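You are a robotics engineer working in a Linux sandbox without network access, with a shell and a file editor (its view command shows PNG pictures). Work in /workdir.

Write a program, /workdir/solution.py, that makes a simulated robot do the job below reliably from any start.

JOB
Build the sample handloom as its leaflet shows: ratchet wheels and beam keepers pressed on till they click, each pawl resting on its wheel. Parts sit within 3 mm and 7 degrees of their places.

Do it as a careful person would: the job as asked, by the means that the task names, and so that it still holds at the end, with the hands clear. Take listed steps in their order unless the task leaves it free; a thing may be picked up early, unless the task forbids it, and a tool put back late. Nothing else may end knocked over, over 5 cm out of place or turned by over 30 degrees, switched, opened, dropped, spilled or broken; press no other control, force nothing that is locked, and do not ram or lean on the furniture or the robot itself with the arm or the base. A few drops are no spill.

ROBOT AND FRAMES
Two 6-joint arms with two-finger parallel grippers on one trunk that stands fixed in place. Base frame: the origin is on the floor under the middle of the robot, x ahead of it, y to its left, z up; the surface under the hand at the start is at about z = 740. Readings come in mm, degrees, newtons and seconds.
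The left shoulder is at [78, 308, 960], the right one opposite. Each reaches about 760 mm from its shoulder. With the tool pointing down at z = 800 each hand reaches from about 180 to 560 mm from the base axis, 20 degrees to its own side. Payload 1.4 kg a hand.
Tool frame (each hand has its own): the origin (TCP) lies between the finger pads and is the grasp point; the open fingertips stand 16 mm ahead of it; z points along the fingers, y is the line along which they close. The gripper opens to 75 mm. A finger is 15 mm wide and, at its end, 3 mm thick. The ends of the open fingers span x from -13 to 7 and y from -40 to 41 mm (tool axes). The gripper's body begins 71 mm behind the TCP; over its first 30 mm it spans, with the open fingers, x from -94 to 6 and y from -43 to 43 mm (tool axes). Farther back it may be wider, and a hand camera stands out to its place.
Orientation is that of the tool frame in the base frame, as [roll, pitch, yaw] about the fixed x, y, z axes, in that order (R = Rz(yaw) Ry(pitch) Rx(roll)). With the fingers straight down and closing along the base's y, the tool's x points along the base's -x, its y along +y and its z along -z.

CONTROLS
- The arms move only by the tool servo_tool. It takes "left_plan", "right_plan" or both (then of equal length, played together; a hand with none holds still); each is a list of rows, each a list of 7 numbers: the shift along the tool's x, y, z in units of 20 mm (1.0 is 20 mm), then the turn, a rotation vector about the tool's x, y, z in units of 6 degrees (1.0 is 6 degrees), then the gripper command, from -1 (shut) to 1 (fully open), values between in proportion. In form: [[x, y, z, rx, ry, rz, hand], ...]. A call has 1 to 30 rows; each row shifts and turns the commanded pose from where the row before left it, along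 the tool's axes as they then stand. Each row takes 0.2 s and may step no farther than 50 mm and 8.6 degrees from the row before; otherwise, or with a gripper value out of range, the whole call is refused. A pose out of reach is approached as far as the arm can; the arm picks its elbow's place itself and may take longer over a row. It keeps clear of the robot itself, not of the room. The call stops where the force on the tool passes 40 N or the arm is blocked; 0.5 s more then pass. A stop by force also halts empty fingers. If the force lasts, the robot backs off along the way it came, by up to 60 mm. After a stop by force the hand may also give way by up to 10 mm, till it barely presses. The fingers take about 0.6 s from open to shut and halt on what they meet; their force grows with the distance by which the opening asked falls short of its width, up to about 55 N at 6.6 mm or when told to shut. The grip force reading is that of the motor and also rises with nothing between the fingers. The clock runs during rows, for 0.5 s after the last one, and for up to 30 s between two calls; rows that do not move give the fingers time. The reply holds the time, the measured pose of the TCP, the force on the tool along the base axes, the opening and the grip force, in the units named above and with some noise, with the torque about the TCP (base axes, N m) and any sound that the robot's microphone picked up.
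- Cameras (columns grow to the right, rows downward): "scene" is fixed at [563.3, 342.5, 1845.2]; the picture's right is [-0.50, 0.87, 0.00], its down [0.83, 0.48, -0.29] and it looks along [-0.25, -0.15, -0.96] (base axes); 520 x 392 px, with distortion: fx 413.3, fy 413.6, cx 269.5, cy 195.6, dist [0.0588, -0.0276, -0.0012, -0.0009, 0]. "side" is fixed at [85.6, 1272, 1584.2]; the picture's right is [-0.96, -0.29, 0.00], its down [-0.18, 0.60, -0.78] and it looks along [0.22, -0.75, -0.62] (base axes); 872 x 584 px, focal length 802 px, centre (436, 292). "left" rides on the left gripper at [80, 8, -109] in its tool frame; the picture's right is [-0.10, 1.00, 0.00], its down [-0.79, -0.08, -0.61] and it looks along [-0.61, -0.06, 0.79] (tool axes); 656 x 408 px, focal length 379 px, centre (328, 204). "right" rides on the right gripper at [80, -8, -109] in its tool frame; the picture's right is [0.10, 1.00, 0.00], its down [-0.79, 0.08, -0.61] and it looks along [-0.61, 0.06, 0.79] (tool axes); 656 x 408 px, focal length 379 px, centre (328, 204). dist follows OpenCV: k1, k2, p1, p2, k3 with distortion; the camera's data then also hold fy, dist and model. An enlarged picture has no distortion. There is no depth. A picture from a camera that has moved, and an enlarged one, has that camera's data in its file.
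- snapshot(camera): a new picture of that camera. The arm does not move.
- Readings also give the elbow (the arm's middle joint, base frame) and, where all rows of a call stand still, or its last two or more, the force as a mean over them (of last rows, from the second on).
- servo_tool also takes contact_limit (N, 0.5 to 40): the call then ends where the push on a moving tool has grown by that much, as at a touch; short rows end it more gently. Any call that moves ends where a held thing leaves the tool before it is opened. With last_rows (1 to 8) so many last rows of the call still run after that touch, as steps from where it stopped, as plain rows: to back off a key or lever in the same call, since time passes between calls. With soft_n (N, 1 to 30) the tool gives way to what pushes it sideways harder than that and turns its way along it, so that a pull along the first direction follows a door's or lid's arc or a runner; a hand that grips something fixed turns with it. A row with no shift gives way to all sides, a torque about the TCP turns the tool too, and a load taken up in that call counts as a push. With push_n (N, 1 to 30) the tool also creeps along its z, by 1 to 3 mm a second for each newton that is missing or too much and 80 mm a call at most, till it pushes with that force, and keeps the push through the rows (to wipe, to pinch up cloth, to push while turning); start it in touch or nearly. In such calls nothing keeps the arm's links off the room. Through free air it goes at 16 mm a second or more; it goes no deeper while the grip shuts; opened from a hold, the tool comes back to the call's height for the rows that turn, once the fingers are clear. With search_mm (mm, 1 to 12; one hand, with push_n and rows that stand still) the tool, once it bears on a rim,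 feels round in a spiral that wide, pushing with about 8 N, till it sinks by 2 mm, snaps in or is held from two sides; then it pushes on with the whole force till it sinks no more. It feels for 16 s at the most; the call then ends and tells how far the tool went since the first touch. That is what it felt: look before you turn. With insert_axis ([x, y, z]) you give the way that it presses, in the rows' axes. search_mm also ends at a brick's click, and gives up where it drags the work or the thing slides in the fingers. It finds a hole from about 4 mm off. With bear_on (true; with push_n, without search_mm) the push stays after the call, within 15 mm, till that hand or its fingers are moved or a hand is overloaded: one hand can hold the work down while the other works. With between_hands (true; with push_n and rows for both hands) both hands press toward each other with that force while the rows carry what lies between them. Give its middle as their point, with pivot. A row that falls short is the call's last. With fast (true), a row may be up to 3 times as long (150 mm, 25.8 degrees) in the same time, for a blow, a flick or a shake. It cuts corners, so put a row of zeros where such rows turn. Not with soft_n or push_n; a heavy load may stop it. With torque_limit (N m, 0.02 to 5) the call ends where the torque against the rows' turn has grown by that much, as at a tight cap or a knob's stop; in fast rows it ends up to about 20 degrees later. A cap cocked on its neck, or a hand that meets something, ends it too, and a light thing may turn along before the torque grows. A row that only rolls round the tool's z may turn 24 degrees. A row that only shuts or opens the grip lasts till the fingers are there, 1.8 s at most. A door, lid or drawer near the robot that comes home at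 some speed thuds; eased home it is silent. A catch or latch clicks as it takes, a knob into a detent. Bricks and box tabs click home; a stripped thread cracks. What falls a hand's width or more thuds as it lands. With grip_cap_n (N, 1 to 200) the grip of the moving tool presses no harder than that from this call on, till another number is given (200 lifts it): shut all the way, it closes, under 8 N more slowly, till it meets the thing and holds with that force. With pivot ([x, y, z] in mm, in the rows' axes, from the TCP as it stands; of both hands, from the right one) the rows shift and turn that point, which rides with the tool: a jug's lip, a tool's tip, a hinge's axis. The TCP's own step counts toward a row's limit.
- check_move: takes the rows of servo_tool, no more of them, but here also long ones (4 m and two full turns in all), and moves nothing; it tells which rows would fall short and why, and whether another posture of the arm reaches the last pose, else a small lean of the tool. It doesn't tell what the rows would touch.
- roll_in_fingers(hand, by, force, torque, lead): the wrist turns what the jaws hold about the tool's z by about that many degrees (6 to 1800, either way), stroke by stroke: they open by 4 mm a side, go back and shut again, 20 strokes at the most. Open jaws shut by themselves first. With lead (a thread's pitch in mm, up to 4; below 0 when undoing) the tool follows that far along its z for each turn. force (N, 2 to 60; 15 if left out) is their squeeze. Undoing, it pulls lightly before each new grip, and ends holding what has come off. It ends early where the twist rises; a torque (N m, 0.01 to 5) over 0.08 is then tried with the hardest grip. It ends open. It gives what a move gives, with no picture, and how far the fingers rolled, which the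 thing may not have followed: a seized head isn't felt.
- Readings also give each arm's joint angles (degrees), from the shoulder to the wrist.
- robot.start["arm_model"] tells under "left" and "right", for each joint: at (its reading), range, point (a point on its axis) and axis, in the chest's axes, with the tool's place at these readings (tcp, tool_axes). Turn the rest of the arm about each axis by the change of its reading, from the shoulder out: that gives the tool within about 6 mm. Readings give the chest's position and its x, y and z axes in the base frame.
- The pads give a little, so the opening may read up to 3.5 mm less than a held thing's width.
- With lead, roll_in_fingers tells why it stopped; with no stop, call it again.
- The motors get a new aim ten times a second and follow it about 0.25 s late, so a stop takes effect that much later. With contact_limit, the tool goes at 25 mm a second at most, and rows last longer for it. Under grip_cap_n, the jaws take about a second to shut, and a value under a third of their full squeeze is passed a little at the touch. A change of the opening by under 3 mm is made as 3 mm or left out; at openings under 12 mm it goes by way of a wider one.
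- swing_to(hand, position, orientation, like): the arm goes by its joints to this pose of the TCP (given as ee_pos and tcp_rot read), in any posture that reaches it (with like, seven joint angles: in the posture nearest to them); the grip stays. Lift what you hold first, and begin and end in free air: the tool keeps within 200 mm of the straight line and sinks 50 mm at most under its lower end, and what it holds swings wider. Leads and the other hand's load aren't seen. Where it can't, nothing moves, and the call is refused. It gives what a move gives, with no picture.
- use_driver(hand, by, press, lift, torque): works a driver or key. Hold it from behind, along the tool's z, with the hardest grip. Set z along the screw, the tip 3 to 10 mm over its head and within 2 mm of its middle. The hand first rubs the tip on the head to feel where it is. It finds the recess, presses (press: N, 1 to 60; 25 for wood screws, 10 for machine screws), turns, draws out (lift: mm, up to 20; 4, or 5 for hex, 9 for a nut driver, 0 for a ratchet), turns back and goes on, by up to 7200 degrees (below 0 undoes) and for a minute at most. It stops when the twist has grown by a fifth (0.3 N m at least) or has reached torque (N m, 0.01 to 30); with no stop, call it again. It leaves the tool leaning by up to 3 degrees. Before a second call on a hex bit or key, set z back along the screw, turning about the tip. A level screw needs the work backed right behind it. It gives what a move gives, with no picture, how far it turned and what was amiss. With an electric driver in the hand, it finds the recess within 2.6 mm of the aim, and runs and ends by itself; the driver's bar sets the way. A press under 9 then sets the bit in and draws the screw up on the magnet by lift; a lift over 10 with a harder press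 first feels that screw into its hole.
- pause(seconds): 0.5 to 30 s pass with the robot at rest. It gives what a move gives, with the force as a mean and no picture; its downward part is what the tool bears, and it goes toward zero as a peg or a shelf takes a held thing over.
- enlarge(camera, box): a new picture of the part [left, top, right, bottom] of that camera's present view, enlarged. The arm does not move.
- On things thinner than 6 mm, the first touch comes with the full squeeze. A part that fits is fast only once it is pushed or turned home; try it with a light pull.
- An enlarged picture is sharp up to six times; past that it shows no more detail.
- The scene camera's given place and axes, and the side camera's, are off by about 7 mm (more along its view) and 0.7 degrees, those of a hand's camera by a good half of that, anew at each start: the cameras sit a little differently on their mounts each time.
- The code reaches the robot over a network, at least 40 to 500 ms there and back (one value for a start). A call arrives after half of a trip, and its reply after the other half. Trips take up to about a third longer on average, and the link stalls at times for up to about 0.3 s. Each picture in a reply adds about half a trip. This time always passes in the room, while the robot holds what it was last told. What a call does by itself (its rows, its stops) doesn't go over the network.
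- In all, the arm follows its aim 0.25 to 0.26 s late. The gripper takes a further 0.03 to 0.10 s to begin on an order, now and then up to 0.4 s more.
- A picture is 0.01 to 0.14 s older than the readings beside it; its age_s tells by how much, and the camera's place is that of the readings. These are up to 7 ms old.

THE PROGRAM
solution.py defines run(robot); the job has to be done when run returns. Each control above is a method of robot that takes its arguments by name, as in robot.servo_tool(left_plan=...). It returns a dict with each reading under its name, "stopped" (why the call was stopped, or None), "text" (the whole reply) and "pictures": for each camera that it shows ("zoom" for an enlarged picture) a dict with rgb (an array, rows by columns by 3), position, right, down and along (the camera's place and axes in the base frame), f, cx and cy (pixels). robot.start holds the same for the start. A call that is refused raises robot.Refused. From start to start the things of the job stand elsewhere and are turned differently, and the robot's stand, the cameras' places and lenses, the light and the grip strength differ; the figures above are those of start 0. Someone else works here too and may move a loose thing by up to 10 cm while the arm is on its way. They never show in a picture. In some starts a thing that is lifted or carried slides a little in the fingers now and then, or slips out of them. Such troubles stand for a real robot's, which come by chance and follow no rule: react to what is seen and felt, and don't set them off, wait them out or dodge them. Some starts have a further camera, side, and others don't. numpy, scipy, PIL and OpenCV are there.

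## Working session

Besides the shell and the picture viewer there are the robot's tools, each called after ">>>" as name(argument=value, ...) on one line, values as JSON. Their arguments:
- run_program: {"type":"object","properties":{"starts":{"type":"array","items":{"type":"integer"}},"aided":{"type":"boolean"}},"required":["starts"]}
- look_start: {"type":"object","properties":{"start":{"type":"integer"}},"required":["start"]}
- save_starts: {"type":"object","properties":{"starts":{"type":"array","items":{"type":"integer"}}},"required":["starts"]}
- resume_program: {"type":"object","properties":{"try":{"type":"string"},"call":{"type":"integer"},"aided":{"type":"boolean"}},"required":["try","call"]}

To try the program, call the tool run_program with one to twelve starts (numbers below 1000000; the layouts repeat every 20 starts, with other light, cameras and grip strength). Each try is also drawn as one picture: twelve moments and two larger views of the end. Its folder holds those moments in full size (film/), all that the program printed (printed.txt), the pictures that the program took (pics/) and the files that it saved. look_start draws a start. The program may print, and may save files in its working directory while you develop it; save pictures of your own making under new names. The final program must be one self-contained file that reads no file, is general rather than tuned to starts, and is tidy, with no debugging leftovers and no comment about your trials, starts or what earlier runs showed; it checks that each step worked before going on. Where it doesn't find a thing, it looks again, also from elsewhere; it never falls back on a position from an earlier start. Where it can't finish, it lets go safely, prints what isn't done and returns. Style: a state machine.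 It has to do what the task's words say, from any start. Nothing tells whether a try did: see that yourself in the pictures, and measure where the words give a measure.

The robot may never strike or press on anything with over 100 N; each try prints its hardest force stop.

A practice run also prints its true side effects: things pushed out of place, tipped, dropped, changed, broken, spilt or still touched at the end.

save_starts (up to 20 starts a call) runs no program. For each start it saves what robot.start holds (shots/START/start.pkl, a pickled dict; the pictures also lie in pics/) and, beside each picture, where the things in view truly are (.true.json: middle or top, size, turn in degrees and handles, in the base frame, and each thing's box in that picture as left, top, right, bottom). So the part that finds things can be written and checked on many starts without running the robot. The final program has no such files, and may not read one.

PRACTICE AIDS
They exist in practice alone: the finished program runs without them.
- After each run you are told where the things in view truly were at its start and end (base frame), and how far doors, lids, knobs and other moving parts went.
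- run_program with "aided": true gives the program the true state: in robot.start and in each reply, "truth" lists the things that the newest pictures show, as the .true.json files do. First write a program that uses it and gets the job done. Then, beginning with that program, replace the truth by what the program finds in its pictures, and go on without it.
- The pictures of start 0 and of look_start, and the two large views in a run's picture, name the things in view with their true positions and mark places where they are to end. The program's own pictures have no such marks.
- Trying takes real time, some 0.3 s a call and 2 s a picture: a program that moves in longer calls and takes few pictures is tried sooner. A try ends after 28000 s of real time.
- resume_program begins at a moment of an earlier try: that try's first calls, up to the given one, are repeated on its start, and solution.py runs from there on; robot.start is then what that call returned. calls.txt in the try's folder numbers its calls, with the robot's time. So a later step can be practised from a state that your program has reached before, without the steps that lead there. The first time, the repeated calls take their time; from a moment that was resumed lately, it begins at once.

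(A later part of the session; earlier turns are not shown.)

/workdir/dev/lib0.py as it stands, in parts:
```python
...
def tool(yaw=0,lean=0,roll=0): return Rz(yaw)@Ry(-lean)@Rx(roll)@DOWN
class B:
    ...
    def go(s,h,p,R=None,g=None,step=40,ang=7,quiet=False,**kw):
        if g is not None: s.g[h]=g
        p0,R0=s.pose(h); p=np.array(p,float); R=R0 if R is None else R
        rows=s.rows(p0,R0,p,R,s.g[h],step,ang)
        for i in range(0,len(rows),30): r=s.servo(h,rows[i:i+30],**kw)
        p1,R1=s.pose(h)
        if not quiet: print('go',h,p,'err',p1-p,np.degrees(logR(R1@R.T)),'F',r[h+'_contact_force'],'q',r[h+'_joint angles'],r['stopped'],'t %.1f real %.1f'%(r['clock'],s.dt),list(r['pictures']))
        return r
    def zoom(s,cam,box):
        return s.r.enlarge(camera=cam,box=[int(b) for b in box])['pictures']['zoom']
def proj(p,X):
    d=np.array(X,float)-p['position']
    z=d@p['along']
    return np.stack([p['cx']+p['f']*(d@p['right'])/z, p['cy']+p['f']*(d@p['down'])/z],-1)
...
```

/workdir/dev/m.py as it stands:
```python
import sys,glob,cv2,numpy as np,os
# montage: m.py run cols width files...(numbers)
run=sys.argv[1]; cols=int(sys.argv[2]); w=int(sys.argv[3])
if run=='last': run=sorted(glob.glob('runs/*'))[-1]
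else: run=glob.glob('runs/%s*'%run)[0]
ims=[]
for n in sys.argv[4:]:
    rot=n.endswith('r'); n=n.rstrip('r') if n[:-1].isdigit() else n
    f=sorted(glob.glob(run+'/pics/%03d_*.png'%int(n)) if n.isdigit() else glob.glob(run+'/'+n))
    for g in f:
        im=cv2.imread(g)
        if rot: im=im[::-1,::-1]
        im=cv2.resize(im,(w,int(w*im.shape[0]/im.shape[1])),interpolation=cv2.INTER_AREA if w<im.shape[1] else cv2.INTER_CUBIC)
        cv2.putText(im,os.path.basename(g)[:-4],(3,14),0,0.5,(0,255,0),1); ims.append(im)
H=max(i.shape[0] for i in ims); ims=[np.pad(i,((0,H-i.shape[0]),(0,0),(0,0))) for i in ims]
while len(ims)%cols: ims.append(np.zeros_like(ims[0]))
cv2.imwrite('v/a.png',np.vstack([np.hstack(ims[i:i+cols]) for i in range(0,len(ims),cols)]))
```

View /workdir/v/a.png

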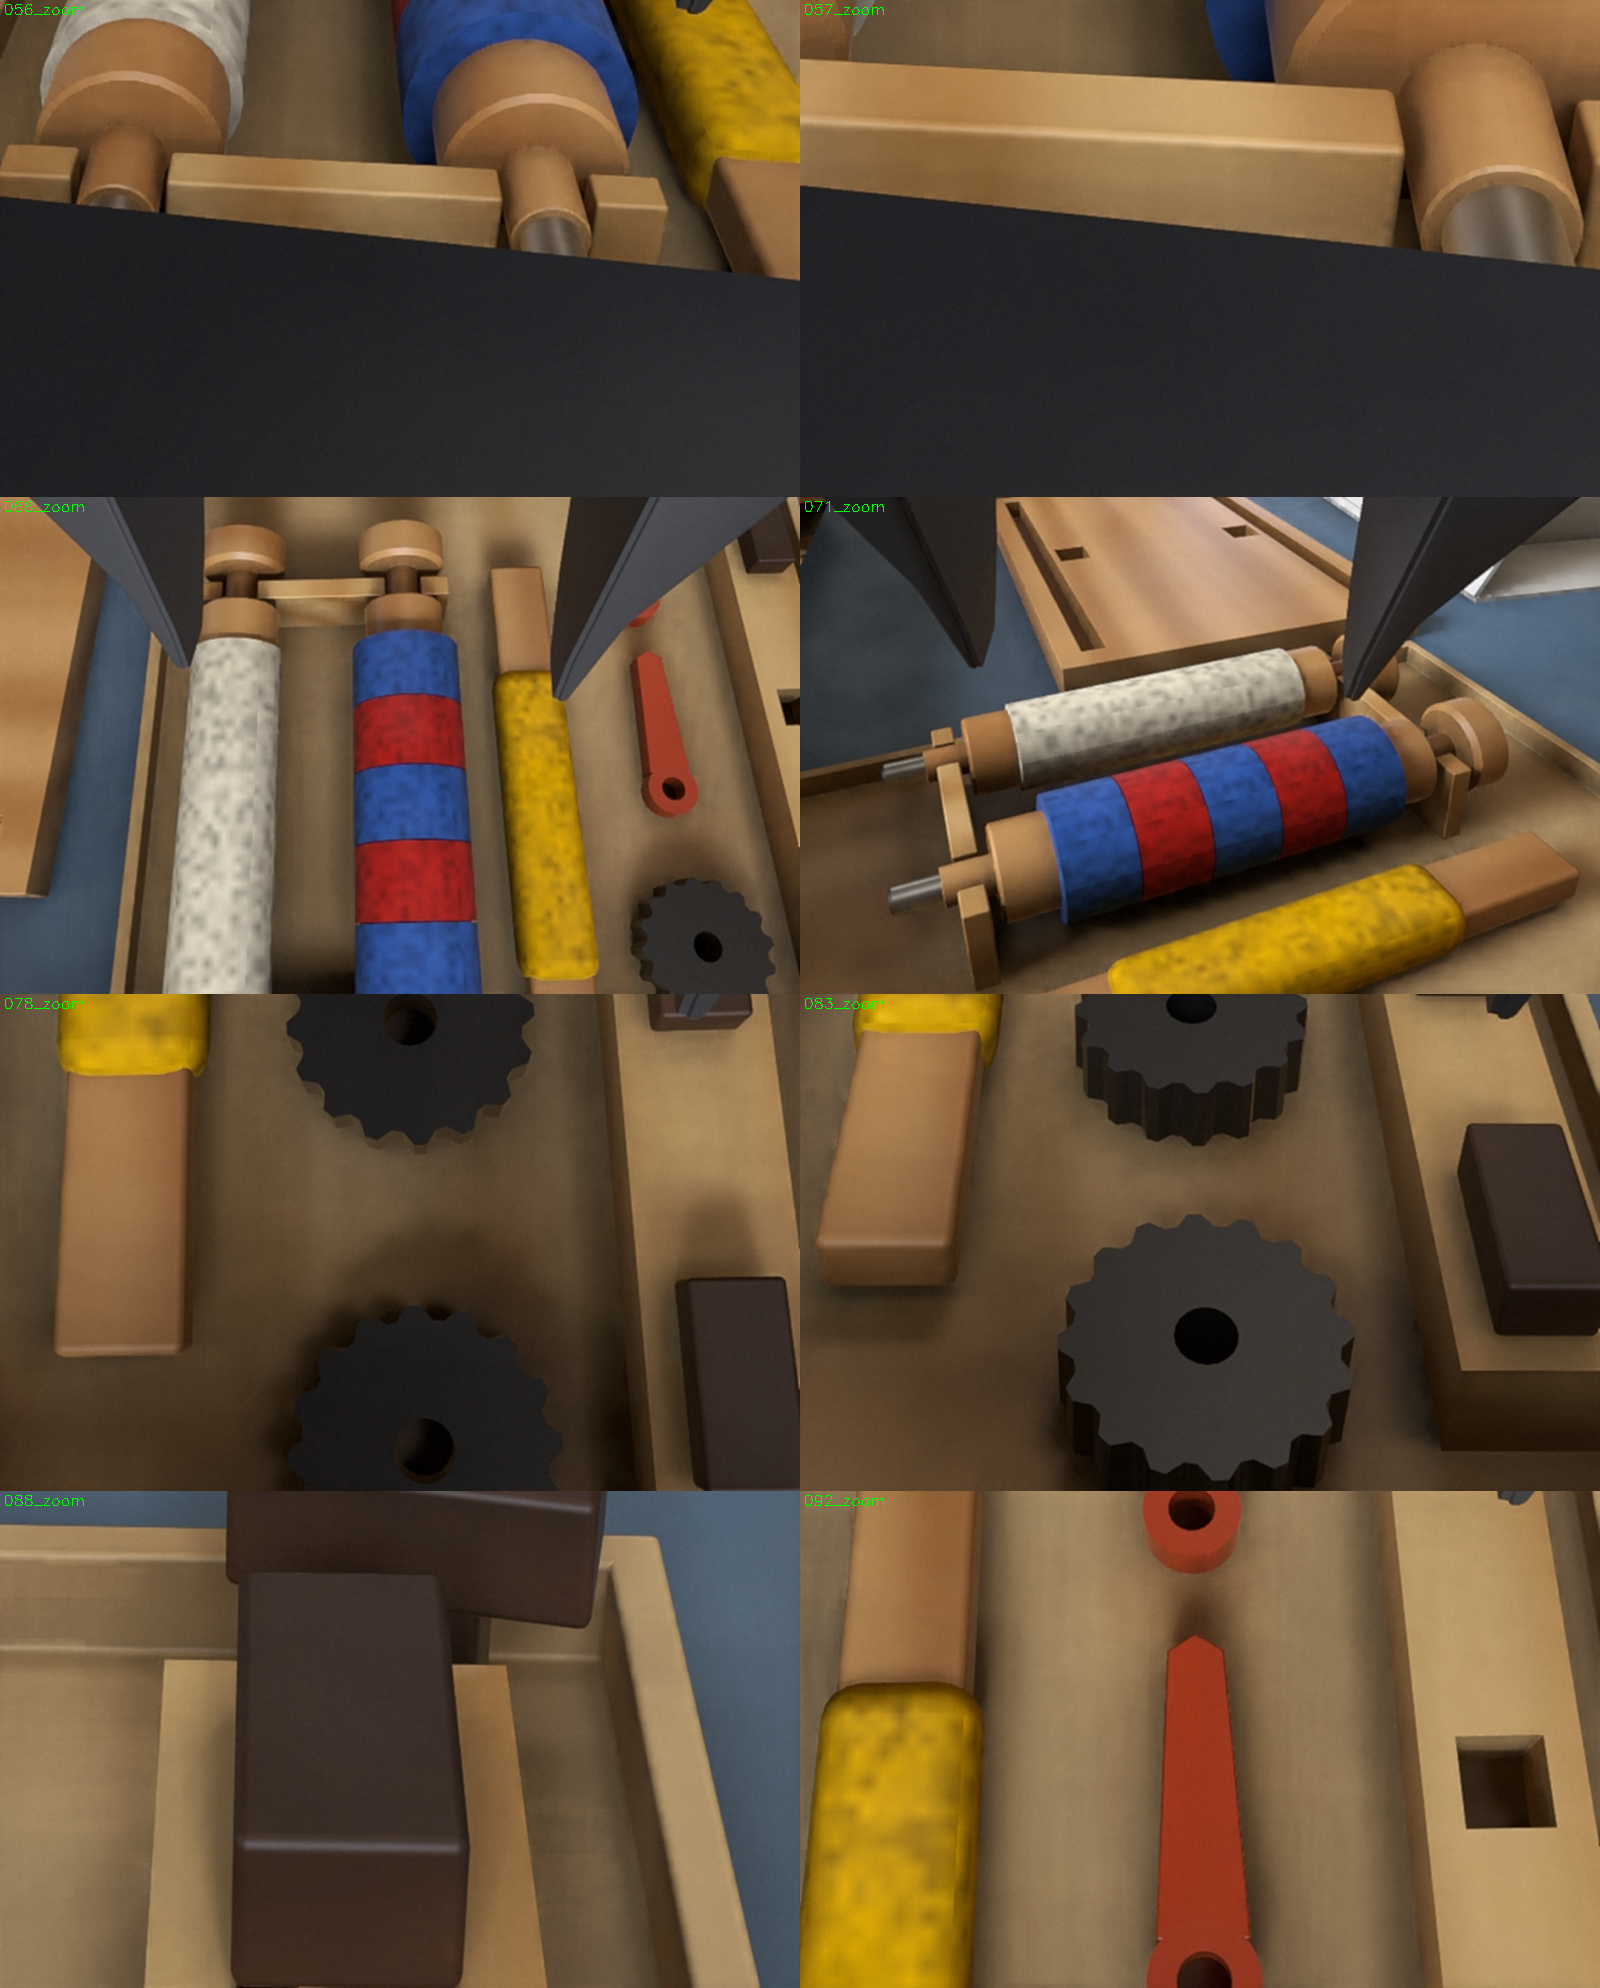

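```bash
cd /workdir
mkdir -p src; cat > src/a_geom.py <<'E'
# ---------------------------------------------------------------- geometry

X, Y, Z = np.eye(3)


def unit(v):
    v = np.asarray(v, float)
    return v / np.linalg.norm(v, axis=-1, keepdims=True)


def rot(vector):
    """Rotation matrix of a rotation vector in radians."""
    return cv2.Rodrigues(np.asarray(vector, float))[0]


def turn(axis, degrees):
    return rot(np.asarray(axis, float) * math.radians(degrees))


def rotvec(R):
    return Rotation.from_matrix(R[:3, :3]).as_rotvec()


def angle(R):
    return math.degrees(math.acos(min(1.0, max(-1.0, (R[0, 0] + R[1, 1] + R[2, 2] - 1) / 2))))


def pose(p=(0, 0, 0), R=None):
    T = np.eye(4)
    T[:3, 3] = p
    if R is not None:
        T[:3, :3] = R
    return T


def flat(x, y, z, yaw=0.0):
    return pose((x, y, z), turn(Z, yaw))


def inv(T):
    return pose(-T[:3, :3].T @ T[:3, 3], T[:3, :3].T)


def apply(T, points):
    return np.asarray(points, float) @ T[:3, :3].T + T[:3, 3]


def shifted(T, by):
    return pose(T[:3, 3] + by, T[:3, :3])


def twist(step, pivot):
    """The motion that turns by step[3:] about pivot and shifts by step[:3]."""
    R = rot(step[3:])
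    return pose(pivot - R @ pivot + step[:3], R)


def between(A, B, share):
    return pose(A[:3, 3] + share * (B[:3, 3] - A[:3, 3]),
                rot(share * rotvec(B[:3, :3] @ A[:3, :3].T)) @ A[:3, :3])


def apart(A, B):
    """Distance in mm and angle in degrees between two poses."""
    return float(np.linalg.norm(A[:3, 3] - B[:3, 3])), angle(A[:3, :3].T @ B[:3, :3])


def heading(T):
    return math.degrees(math.atan2(T[1, 0], T[0, 0]))


class Solid:
    """A convex piece: its planes (inside where n.p <= d), corners and sharp edges."""

    def __init__(self, corners, colour, edges=True):
        hull = ConvexHull(corners)
        _, first = np.unique(hull.equations.round(4) + 0.0, axis=0, return_index=True)
        self.normals, self.offsets = hull.equations[first, :3], -hull.equations[first, 3]
        self.corners, self.colour, self.round = hull.points[hull.vertices], colour, None
        on = np.abs(self.corners @ self.normals.T - self.offsets) < 1e-2
        self.lines = [(self.corners[i], self.corners[j]) for i in range(len(on)) for j in range(i)
                      if edges and (on[i] & on[j]).sum() > 1]


def box(xs, ys, zs, colour, edges=True):
    return Solid([(x, y, z) for x in xs for y in ys for z in zs], colour, edges)


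def ring(centre, axis, radius, count):
    """Points on a circle, and their tangents."""
    u, v = np.roll(axis, 1), np.roll(axis, 2)
    a = np.arange(count)[:, None] * 2 * math.pi / count
    return centre + radius * (np.cos(a) * u + np.sin(a) * v), np.cos(a) * v - np.sin(a) * u


def rod(centre, axis, span, radius, colour):
    ends = [np.asarray(centre, float) + axis * s for s in span]
    solid = Solid(np.vstack([ring(e, axis, radius, 12)[0] for e in ends]), colour, edges=False)
    solid.round = (ends, axis, radius)
    return solid


def along(a, b, spacing):
    """Points on a line, and their tangents."""
    count = max(1, int(round(np.linalg.norm(b - a) / spacing)))
    return a + (b - a) * (np.arange(count)[:, None] + 0.5) / count, np.tile(unit(b - a), (count, 1))


class Shape:
    """A union of convex solids, with points along the edges that a camera can see."""

    def __init__(self, solids, holes=(), spacing=2.0):
        self.solids, self.spacing = solids, spacing
        self.normals = np.vstack([s.normals for s in solids])
        self.offsets = np.concatenate([s.offsets for s in solids])
        self.starts = np.cumsum([0] + [len(s.offsets) for s in solids[:-1]])
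        self.corners = np.vstack([s.corners for s in solids])
        self.low, self.high = self.corners.min(0), self.corners.max(0)
        self.middle, self.reach = (self.low + self.high) / 2, np.linalg.norm(self.high - self.low) / 2
        rims = [(e, s.round[1], s.round[2]) for s in solids if s.round for e in s.round[0]]
        marks = [along(a, b, spacing) for s in solids for a, b in s.lines]
        marks += [ring(c, axis, r, max(16, int(6.3 * r / spacing))) for c, axis, r in rims]
        points, tangents = (np.vstack([m[k] for m in marks] + [np.zeros((0, 3))]) for k in (0, 1))
        keep = self.creased(points, tangents)
        marks = [(points[keep], tangents[keep])] + [ring(np.array(c, float), axis, r, 24) for c, axis, r in holes]
        self.points, self.tangents = (np.vstack([m[k] for m in marks]) for k in (0, 1))

    def depth(self, points):
        """About how far each point lies outside the shape; below zero inside."""
        return np.maximum.reduceat(points @ self.normals.T - self.offsets, self.starts, axis=1).min(1)

    def creased(self, points, tangents):
        """Tells the true edges from seams between solids that lie flush."""
        u = unit(np.cross(tangents, [0.31, 0.53, 0.79]))
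        v = np.cross(tangents, u)
        inside = sum(self.depth(points + 0.3 * (math.cos(a) * u + math.sin(a) * v)) < 0
                     for a in np.arange(16) * math.pi / 8 + 0.01)
        return (np.abs(inside - 8) > 1) & (inside < 15)

    def outline(self, eye):
        """Edge points and tangents as seen from eye, with the flanks of round solids."""
        marks = [(self.points, self.tangents)]
        for (a, b), axis, radius in (s.round for s in self.solids if s.round):
            out = eye - a - axis * ((eye - a) @ axis)
            far = np.linalg.norm(out)
            if far > 1.5 * radius:
                for side in (-1, 1):
                    off = radius / far * (out * radius / far
                                          + side * np.cross(axis, out) * math.sqrt(1 - (radius / far) ** 2))
                    marks.append(along(a + off, b + off, self.spacing))
        return np.vstack([m[0] for m in marks]), np.vstack([m[1] for m in marks])

    def hit(self, eye, rays, grow=0.0):
        """Where along each ray the shape is first met (inf if never), and on which solid."""
        slope = (rays @ self.normals.T).astype(np.float32)
        slope[np.abs(slope) < 1e-7] = 1e-7
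        at = (self.offsets + grow - self.normals @ eye).astype(np.float32) / slope
        enter = np.maximum.reduceat(np.where(slope < 0, at, -np.inf), self.starts, axis=1)
        leave = np.minimum.reduceat(np.where(slope > 0, at, np.inf), self.starts, axis=1)
        enter = np.where((enter < leave) & (leave > 0), enter, np.inf)
        return enter.min(1), enter.argmin(1)


E
cat > src/0_head.py <<'E'
import itertools
import math

import cv2
import numpy as np
from scipy.optimize import least_squares
from scipy.spatial import ConvexHull
from scipy.spatial.transform import Rotation

E
cat > dev/meas.py <<'E'
import json,glob,pickle,sys
exec(open('/workdir/src/0_head.py').read()); exec(open('/workdir/src/a_geom.py').read())
np.set_printoptions(precision=2,suppress=True,linewidth=170)
def loadpic(run,n):
    f=glob.glob('/workdir/runs/%s*/pics/%03d_*.png'%(run,n))[0] if not isinstance(n,str) else n
    j=json.load(open(f[:-4]+'.json')); j['rgb']=cv2.imread(f)[:,:,::-1].copy(); return j
def camT(j):
    R=np.array([j['right'],j['down'],j['along']]).T; u,_,vt=np.linalg.svd(R); return pose(j['position'],u@vt)
def K(j): return np.array([[j['f'],0,j['cx']-0.5],[0,j['f'],j['cy']-0.5],[0,0,1]])
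def pnp(j,obj,img):
    ok,r,t=cv2.solvePnP(np.array(obj,float),np.array(img,float),K(j),None,flags=cv2.SOLVEPNP_SQPNP)
    r,t=cv2.solvePnPRefineLM(np.array(obj,float),np.array(img,float),K(j),None,r,t)
    return pose(t.ravel(),rot(r.ravel()))
def rect(j,Tco,org,u,v,w,h,s=4,grid=10):
    org,u,v=map(np.array,(org,u,v))
    A=K(j)@np.column_stack([Tco[:3,:3]@u/s,Tco[:3,:3]@v/s,apply(Tco,org)])
    im=cv2.warpPerspective(j['rgb'][:,:,::-1],A,(int(w*s),int(h*s)),flags=cv2.INTER_CUBIC|cv2.WARP_INVERSE_MAP)
    o=im.copy()
    for x in range(0,int(w)+1,grid):
        cv2.line(o,(x*s,0),(x*s,int(h*s)),(0,255,0),1); cv2.putText(im,'%d'%(org@u+x),(x*s,10),0,0.33,(255,255,255),1) if x%(2*grid)==0 else 0
    for y in range(0,int(h)+1,grid):
        cv2.line(o,(0,y*s),(int(w*s),y*s),(0,255,0),1); cv2.putText(im,'%d'%(org@v+y),(0,y*s),0,0.33,(255,255,255),1)
    return cv2.addWeighted(im,.75,o,.25,0)
E
cat > dev/e3.py <<'E'
def run(robot):
    b=B(robot)
    b.go('left',[250,520,1100],tool(40,20)); b.go('left',[60,560,1100],tool(90,20))
    b.go('right',[200,-500,1100],tool(-40,20))
    T=robot.snapshot(camera='side').get('truth')
    T=robot.start['truth']+robot.snapshot(camera='scene')['truth']
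    pickle.dump(T,open('truth.pkl','wb'))
    def get(n): return [t for t in T if t['name']==n][0]
    for cam in ('scene','side'):
        pic=robot.start['pictures'][cam]; H,W=pic['rgb'].shape[:2]
        for n,mm in (('loom base',430),('cross rail',480),('sample shuttle',440),('pinned loom side',330)):
            c=np.array(get(n)['centre']); uv=proj(pic,c); w=mm*pic['f']/((c-pic['position'])@pic['along'])
            if cam=='scene': w*=1.1
            h=w*H/W
            u=np.clip(uv[0]-w/2,0,W-w); v=np.clip(uv[1]-h/2,0,H-h)
            b.zoom(cam,[u,v,u+w,v+h])
E
cat dev/lib0.py dev/e3.py > solution.py
```

```text
(no output)
```

>>> run_program(starts=[0,4,10,13], aided=true)

```text
start 0: the program ran to its end; ended at 7 s after 13 calls; force stops 0; side effects: none; picture: runs/005_start0/film.png
truly, at the start (base frame, mm): loom base middle [345.0, 172.0, 751.0], turned -89.0 degrees; pinned loom side middle [328.0, 560.0, 801.0], turned 3.0 degrees; cross rail middle [330.0, 512.0, 771.0], turned 3.0 degrees; cloth beam middle [358.0, -59.0, 772.0], turned -93.0 degrees; pawl middle [380.0, -223.0, 751.0], turned -3.0 degrees; heddle post middle [215.0, 397.0, 804.0], turned -87.0 degrees; plain loom side middle [325.0, 614.0, 801.0], turned 3.0 degrees; cross rail middle [333.0, 470.0, 771.0], turned 3.0 degrees; warp beam middle [355.0, -123.0, 772.0], turned -93.0 degrees; pawl middle [458.0, -227.0, 751.0], turned -3.0 degrees; heddle post middle [459.0, 411.0, 804.0], turned -87.0 degrees; heddle middle [335.0, 428.0, 794.0], turned 3.0 degrees; sample shuttle middle [352.0, -171.0, 755.0], turned -93.0 degrees; beam keeper middle [201.0, -278.0, 760.0], turned 171.0 degrees; beam keeper middle [312.0, -267.0, 764.0], turned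 -3.0 degrees; beam keeper middle [356.0, -289.0, 765.0], turned -3.0 degrees
truly, at the end (base frame, mm): loom base middle [345.0, 172.0, 751.0], turned -89.0 degrees; pinned loom side middle [328.0, 560.0, 801.0], turned 3.0 degrees; cross rail middle [330.0, 512.0, 771.0], turned 3.0 degrees; cloth beam middle [358.0, -59.0, 772.0], turned -93.0 degrees; pawl middle [380.0, -223.0, 751.0], turned -3.0 degrees; heddle post middle [215.0, 397.0, 804.0], turned -87.0 degrees; plain loom side middle [325.0, 614.0, 801.0], turned 3.0 degrees; cross rail middle [333.0, 470.0, 771.0], turned 3.0 degrees; warp beam middle [355.0, -123.0, 772.0], turned -93.0 degrees; pawl middle [458.0, -227.0, 751.0], turned -3.0 degrees; heddle post middle [459.0, 411.0, 804.0], turned -87.0 degrees; heddle middle [335.0, 428.0, 794.0], turned 3.0 degrees; sample shuttle middle [352.0, -171.0, 755.0], turned -93.0 degrees; beam keeper middle [201.0, -278.0, 760.0], turned 171.0 degrees; beam keeper middle [312.0, -267.0, 764.0], turned -3.0 degrees; beam keeper middle [356.0, -289.0, 765.0], turned -3.0 degrees

start 4: the program ran to its end; ended at 7 s after 13 calls; force stops 0; side effects: none; picture: runs/005_start4/film.png
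truly, at the start (base frame, mm): loom base middle [420.0, 212.0, 751.0], turned -89.0 degrees; pinned loom side middle [393.0, 600.0, 801.0], turned -5.0 degrees; cross rail middle [389.0, 552.0, 771.0], turned -5.0 degrees; cloth beam middle [389.0, -33.0, 772.0], turned -88.0 degrees; pawl middle [427.0, -194.0, 751.0], turned 2.0 degrees; heddle post middle [259.0, 454.0, 804.0], turned -95.0 degrees; plain loom side middle [397.0, 653.0, 801.0], turned -5.0 degrees; cross rail middle [386.0, 510.0, 771.0], turned -5.0 degrees; warp beam middle [392.0, -97.0, 772.0], turned -88.0 degrees; pawl middle [505.0, -190.0, 751.0], turned 2.0 degrees; heddle post middle [502.0, 434.0, 804.0], turned -95.0 degrees; heddle middle [382.0, 468.0, 794.0], turned -5.0 degrees; sample shuttle middle [393.0, -145.0, 755.0], turned -88.0 degrees; beam keeper middle [293.0, -247.0, 764.0], turned 2.0 degrees; beam keeper middle [363.0, -244.0, 764.0], turned 2.0 degrees; beam keeper middle [433.0, -241.0, 764.0], turned 2.0 degrees
truly, at the end (base frame, mm): loom base middle [420.0, 212.0, 751.0], turned -89.0 degrees; pinned loom side middle [393.0, 600.0, 801.0], turned -5.0 degrees; cross rail middle [389.0, 552.0, 771.0], turned -5.0 degrees; cloth beam middle [389.0, -33.0, 772.0], turned -88.0 degrees; pawl middle [427.0, -194.0, 751.0], turned 2.0 degrees; heddle post middle [259.0, 454.0, 804.0], turned -95.0 degrees; plain loom side middle [397.0, 653.0, 801.0], turned -5.0 degrees; cross rail middle [386.0, 510.0, 771.0], turned -5.0 degrees; warp beam middle [392.0, -97.0, 772.0], turned -88.0 degrees; pawl middle [505.0, -190.0, 751.0], turned 2.0 degrees; heddle post middle [502.0, 434.0, 804.0], turned -95.0 degrees; heddle middle [382.0, 468.0, 794.0], turned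 -5.0 degrees; sample shuttle middle [393.0, -145.0, 755.0], turned -88.0 degrees; beam keeper middle [293.0, -247.0, 764.0], turned 2.0 degrees; beam keeper middle [363.0, -244.0, 764.0], turned 2.0 degrees; beam keeper middle [433.0, -241.0, 764.0], turned 2.0 degrees

start 10: the program ran to its end; ended at 13 s after 13 calls; force stops 0; side effects: none; picture: runs/005_start10/film.png
truly, at the start (base frame, mm): loom base middle [343.0, 262.0, 751.0], turned -90.0 degrees; pinned loom side middle [368.0, 643.0, 801.0], turned 0.0 degrees; cross rail middle [368.0, 595.0, 771.0], turned 0.0 degrees; cloth beam middle [353.0, 31.0, 772.0], turned -93.0 degrees; pawl middle [374.0, -133.0, 751.0], turned -3.0 degrees; heddle post middle [245.0, 488.0, 804.0], turned -90.0 degrees; plain loom side middle [368.0, 697.0, 801.0], turned 0.0 degrees; cross rail middle [368.0, 553.0, 771.0], turned 0.0 degrees; warp beam middle [349.0, -33.0, 772.0], turned -93.0 degrees; pawl middle [452.0, -137.0, 751.0], turned -3.0 degrees; heddle post middle [489.0, 487.0, 804.0], turned -90.0 degrees; heddle middle [367.0, 511.0, 794.0], turned 0.0 degrees; sample shuttle middle [346.0, -81.0, 755.0], turned -93.0 degrees; beam keeper middle [236.0, -173.0, 764.0], turned -3.0 degrees; beam keeper middle [306.0, -177.0, 764.0], turned -3.0 degrees; beam keeper middle [375.0, -181.0, 764.0], turned -3.0 degrees
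truly, at the end (base frame, mm): loom base middle [343.0, 262.0, 751.0], turned -90.0 degrees; pinned loom side middle [368.0, 643.0, 801.0], turned 0.0 degrees; cross rail middle [368.0, 595.0, 771.0], turned 0.0 degrees; cloth beam middle [353.0, 31.0, 772.0], turned -93.0 degrees; pawl middle [374.0, -133.0, 751.0], turned -3.0 degrees; heddle post middle [245.0, 488.0, 804.0], turned -90.0 degrees; plain loom side middle [368.0, 697.0, 801.0], turned 0.0 degrees; cross rail middle [368.0, 553.0, 771.0], turned 0.0 degrees; warp beam middle [349.0, -33.0, 772.0], turned -93.0 degrees; pawl middle [452.0, -137.0, 751.0], turned -3.0 degrees; heddle post middle [489.0, 487.0, 804.0], turned -90.0 degrees; heddle middle [367.0, 511.0, 794.0], turned 0.0 degrees; sample shuttle middle [346.0, -81.0, 755.0], turned -93.0 degrees; beam keeper middle [236.0, -173.0, 764.0], turned -3.0 degrees; beam keeper middle [306.0, -177.0, 764.0], turned -3.0 degrees; beam keeper middle [375.0, -181.0, 764.0], turned -3.0 degrees

start 13: the program ran to its end; ended at 10 s after 13 calls; force stops 0; side effects: none; picture: runs/005_start13/film.png
truly, at the start (base frame, mm): loom base middle [418.0, 177.0, 751.0], turned -88.0 degrees; pinned loom side middle [455.0, 554.0, 801.0], turned 1.0 degrees; cross rail middle [456.0, 506.0, 771.0], turned 1.0 degrees; cloth beam middle [405.0, -57.0, 772.0], turned -88.0 degrees; pawl middle [443.0, -217.0, 751.0], turned 2.0 degrees; heddle post middle [335.0, 397.0, 804.0], turned -89.0 degrees; plain loom side middle [455.0, 608.0, 801.0], turned 1.0 degrees; cross rail middle [456.0, 464.0, 771.0], turned 1.0 degrees; warp beam middle [408.0, -121.0, 772.0], turned -88.0 degrees; pawl middle [520.0, -214.0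, 751.0], turned 2.0 degrees; heddle post middle [579.0, 399.0, 804.0], turned -89.0 degrees; heddle middle [457.0, 422.0, 794.0], turned 1.0 degrees; sample shuttle middle [409.0, -169.0, 755.0], turned -88.0 degrees; beam keeper middle [309.0, -271.0, 764.0], turned 2.0 degrees; beam keeper middle [379.0, -268.0, 764.0], turned 2.0 degrees; beam keeper middle [449.0, -265.0, 764.0], turned 2.0 degrees
truly, at the end (base frame, mm): loom base middle [418.0, 177.0, 751.0], turned -88.0 degrees; pinned loom side middle [455.0, 554.0, 801.0], turned 1.0 degrees; cross rail middle [456.0, 506.0, 771.0], turned 1.0 degrees; cloth beam middle [405.0, -57.0, 772.0], turned -88.0 degrees; pawl middle [443.0, -217.0, 751.0], turned 2.0 degrees; heddle post middle [335.0, 397.0, 804.0], turned -89.0 degrees; plain loom side middle [455.0, 608.0, 801.0], turned 1.0 degrees; cross rail middle [456.0, 464.0, 771.0], turned 1.0 degrees; warp beam middle [408.0, -121.0, 772.0], turned -88.0 degrees; pawl middle [520.0, -214.0, 751.0], turned 2.0 degrees; heddle post middle [579.0, 399.0, 804.0], turned -89.0 degrees; heddle middle [457.0, 422.0, 794.0], turned 1.0 degrees; sample shuttle middle [409.0, -169.0, 755.0], turned -88.0 degrees; beam keeper middle [309.0, -271.0, 764.0], turned 2.0 degrees; beam keeper middle [379.0, -268.0, 764.0], turned 2.0 degrees; beam keeper middle [449.0, -265.0, 764.0], turned 2.0 degrees
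```

```bash
cd /workdir; ls -la --time-style=full-iso runs/*/log.txt runs/*/solution.py | tail -8; ls runs/005*/pics | grep png | tr '\n' ' '
```

```text
-rw-r--r-- 1 agent agent  468 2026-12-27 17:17:54.336133038 +0000 runs/005_start0/log.txt
-rw-r--r-- 1 agent agent 4200 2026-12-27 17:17:51.444047963 +0000 runs/005_start0/solution.py
-rw-r--r-- 1 agent agent  467 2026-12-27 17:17:54.095897989 +0000 runs/005_start10/log.txt
-rw-r--r-- 1 agent agent 4200 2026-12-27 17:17:50.646734122 +0000 runs/005_start10/solution.py
-rw-r--r-- 1 agent agent  469 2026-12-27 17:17:53.823243650 +0000 runs/005_start13/log.txt
-rw-r--r-- 1 agent agent 4200 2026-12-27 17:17:50.932840724 +0000 runs/005_start13/solution.py
-rw-r--r-- 1 agent agent  471 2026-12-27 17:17:52.460540576 +0000 runs/005_start4/log.txt
-rw-r--r-- 1 agent agent 4200 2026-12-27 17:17:49.424823040 +0000 runs/005_start4/solution.py
000_left.png 000_right.png 000_scene.png 000_side.png 005_side.png 006_scene.png 007_zoom.png 008_zoom.png 009_zoom.png 010_zoom.png 011_zoom.png 012_zoom.png 013_zoom.png 014_zoom.png 000_left.png 000_right.png 000_scene.png 000_side.png 005_side.png 006_scene.png 007_zoom.png 008_zoom.png 009_zoom.png 010_zoom.png 011_zoom.png 012_zoom.png 013_zoom.png 014_zoom.png 000_left.png 000_right.png 000_scene.png 000_side.png 005_side.png 006_scene.png 007_zoom.png 008_zoom.png 009_zoom.png 010_zoom.png 011_zoom.png 012_zoom.png 013_zoom.png 014_zoom.png 000_left.png 000_right.png 000_scene.png 000_side.png 005_side.png 006_scene.png 007_zoom.png 008_zoom.png 009_zoom.png 010_zoom.png 011_zoom.png 012_zoom.png 013_zoom.png 014_zoom.png 
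```

```bash
cd /workdir; python3 - <<'E'
import cv2,numpy as np
L=lambda s,n:cv2.imread(f'runs/005_start{s}/pics/{n:03d}_zoom.png')
top=np.hstack([L(4,7),L(4,8),L(4,9)])
mid=np.hstack([L(10,14),L(0,12)])[:,:1744]
top=np.pad(top,((0,0),(0,1744-top.shape[1]),(0,0)))
cv2.imwrite('v/a.png',np.vstack([top,mid]))
E
```

```text
(no output)
```

View /workdir/v/a.png

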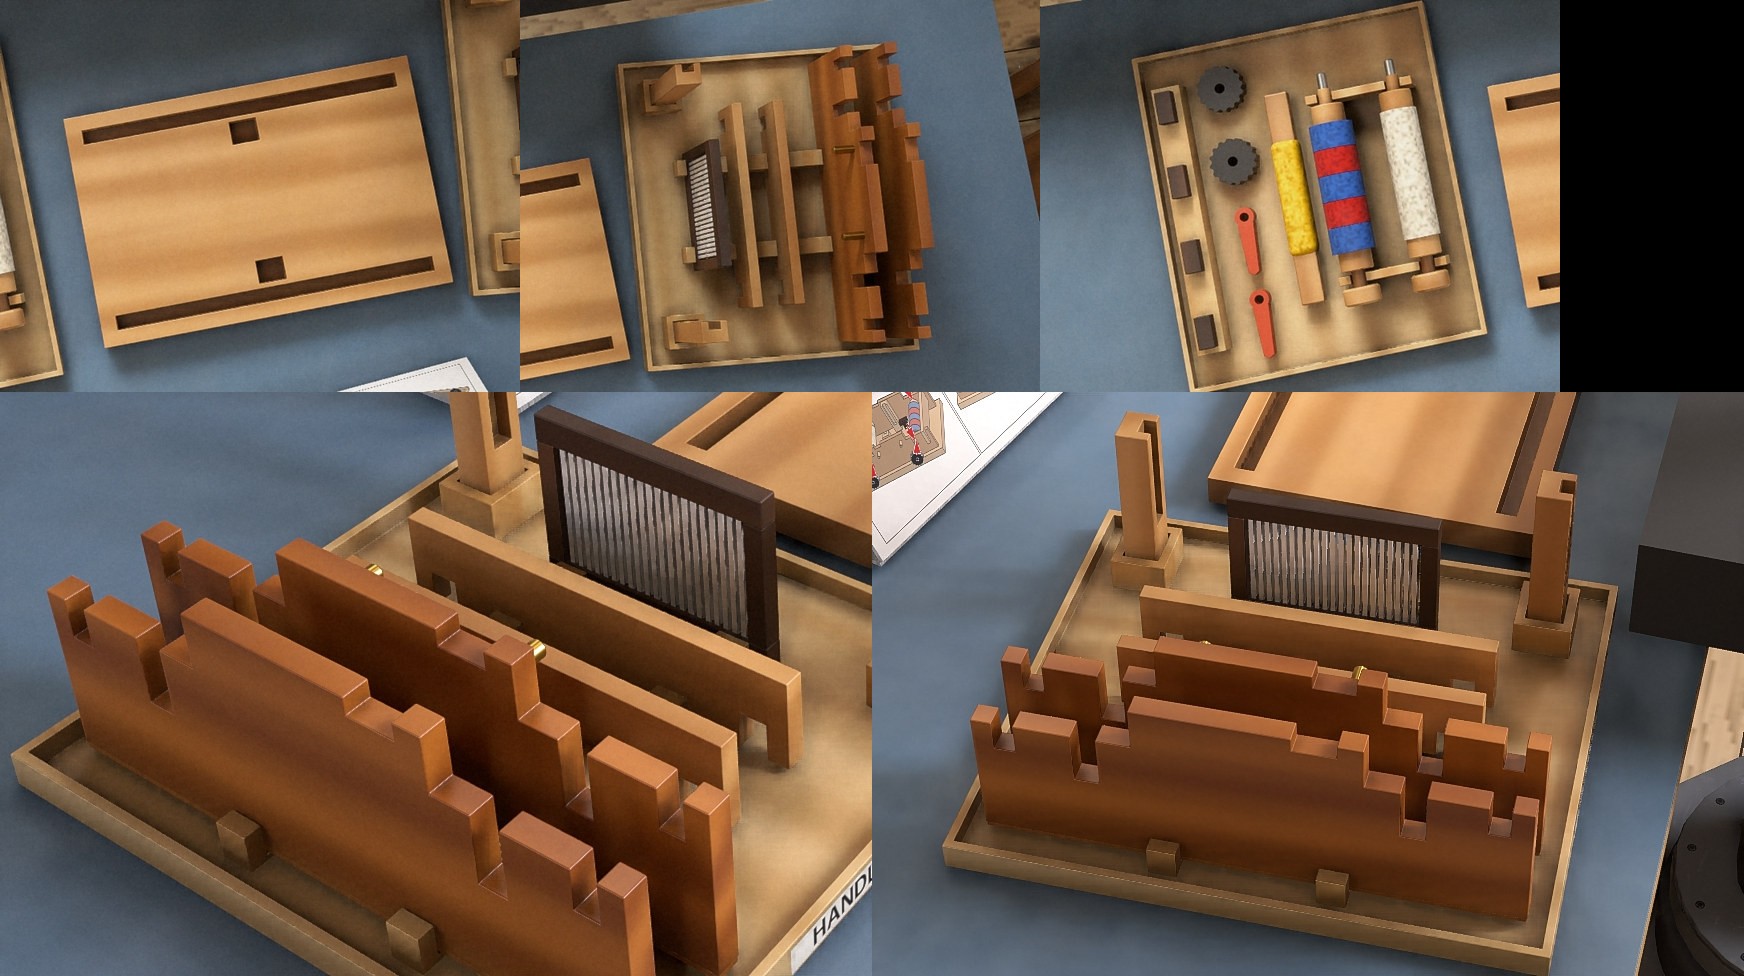

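```bash
cd /workdir; cat > dev/t.py <<'E'
exec(open('dev/meas.py').read())
def tr(s,name,k=0):
    T=pickle.load(open(f'runs/005_start{s}/truth.pkl','rb')); t=[t for t in T if t['name']==name][k]; return flat(*t['centre'],t['yaw'])
j=loadpic('005_start0',14); T=inv(camT(j))@tr(0,'plain loom side')@pose((0,0,-52.5))
a=rect(j,T,(-160,6,125),X,-Z,320,140,5)
j=loadpic('005_start4',7); T=inv(camT(j))@tr(4,'loom base')
b=rect(j,T,(-170,120,11),X,-Y,340,240,4)
b=np.pad(b,((0,0),(0,1600-b.shape[1]),(0,0)))
cv2.imwrite('v/a.png',np.vstack([a,b]))
j=loadpic('005_start4',9); T=inv(camT(j))@tr(4,'sample shuttle')@flat(0,0,-755,90)
a=rect(j,T,(-200,180,758),X,-Y,380,340,4)
cv2.imwrite('v/b.png',a)
E
python3 dev/t.py
```

```text
(no output)
```

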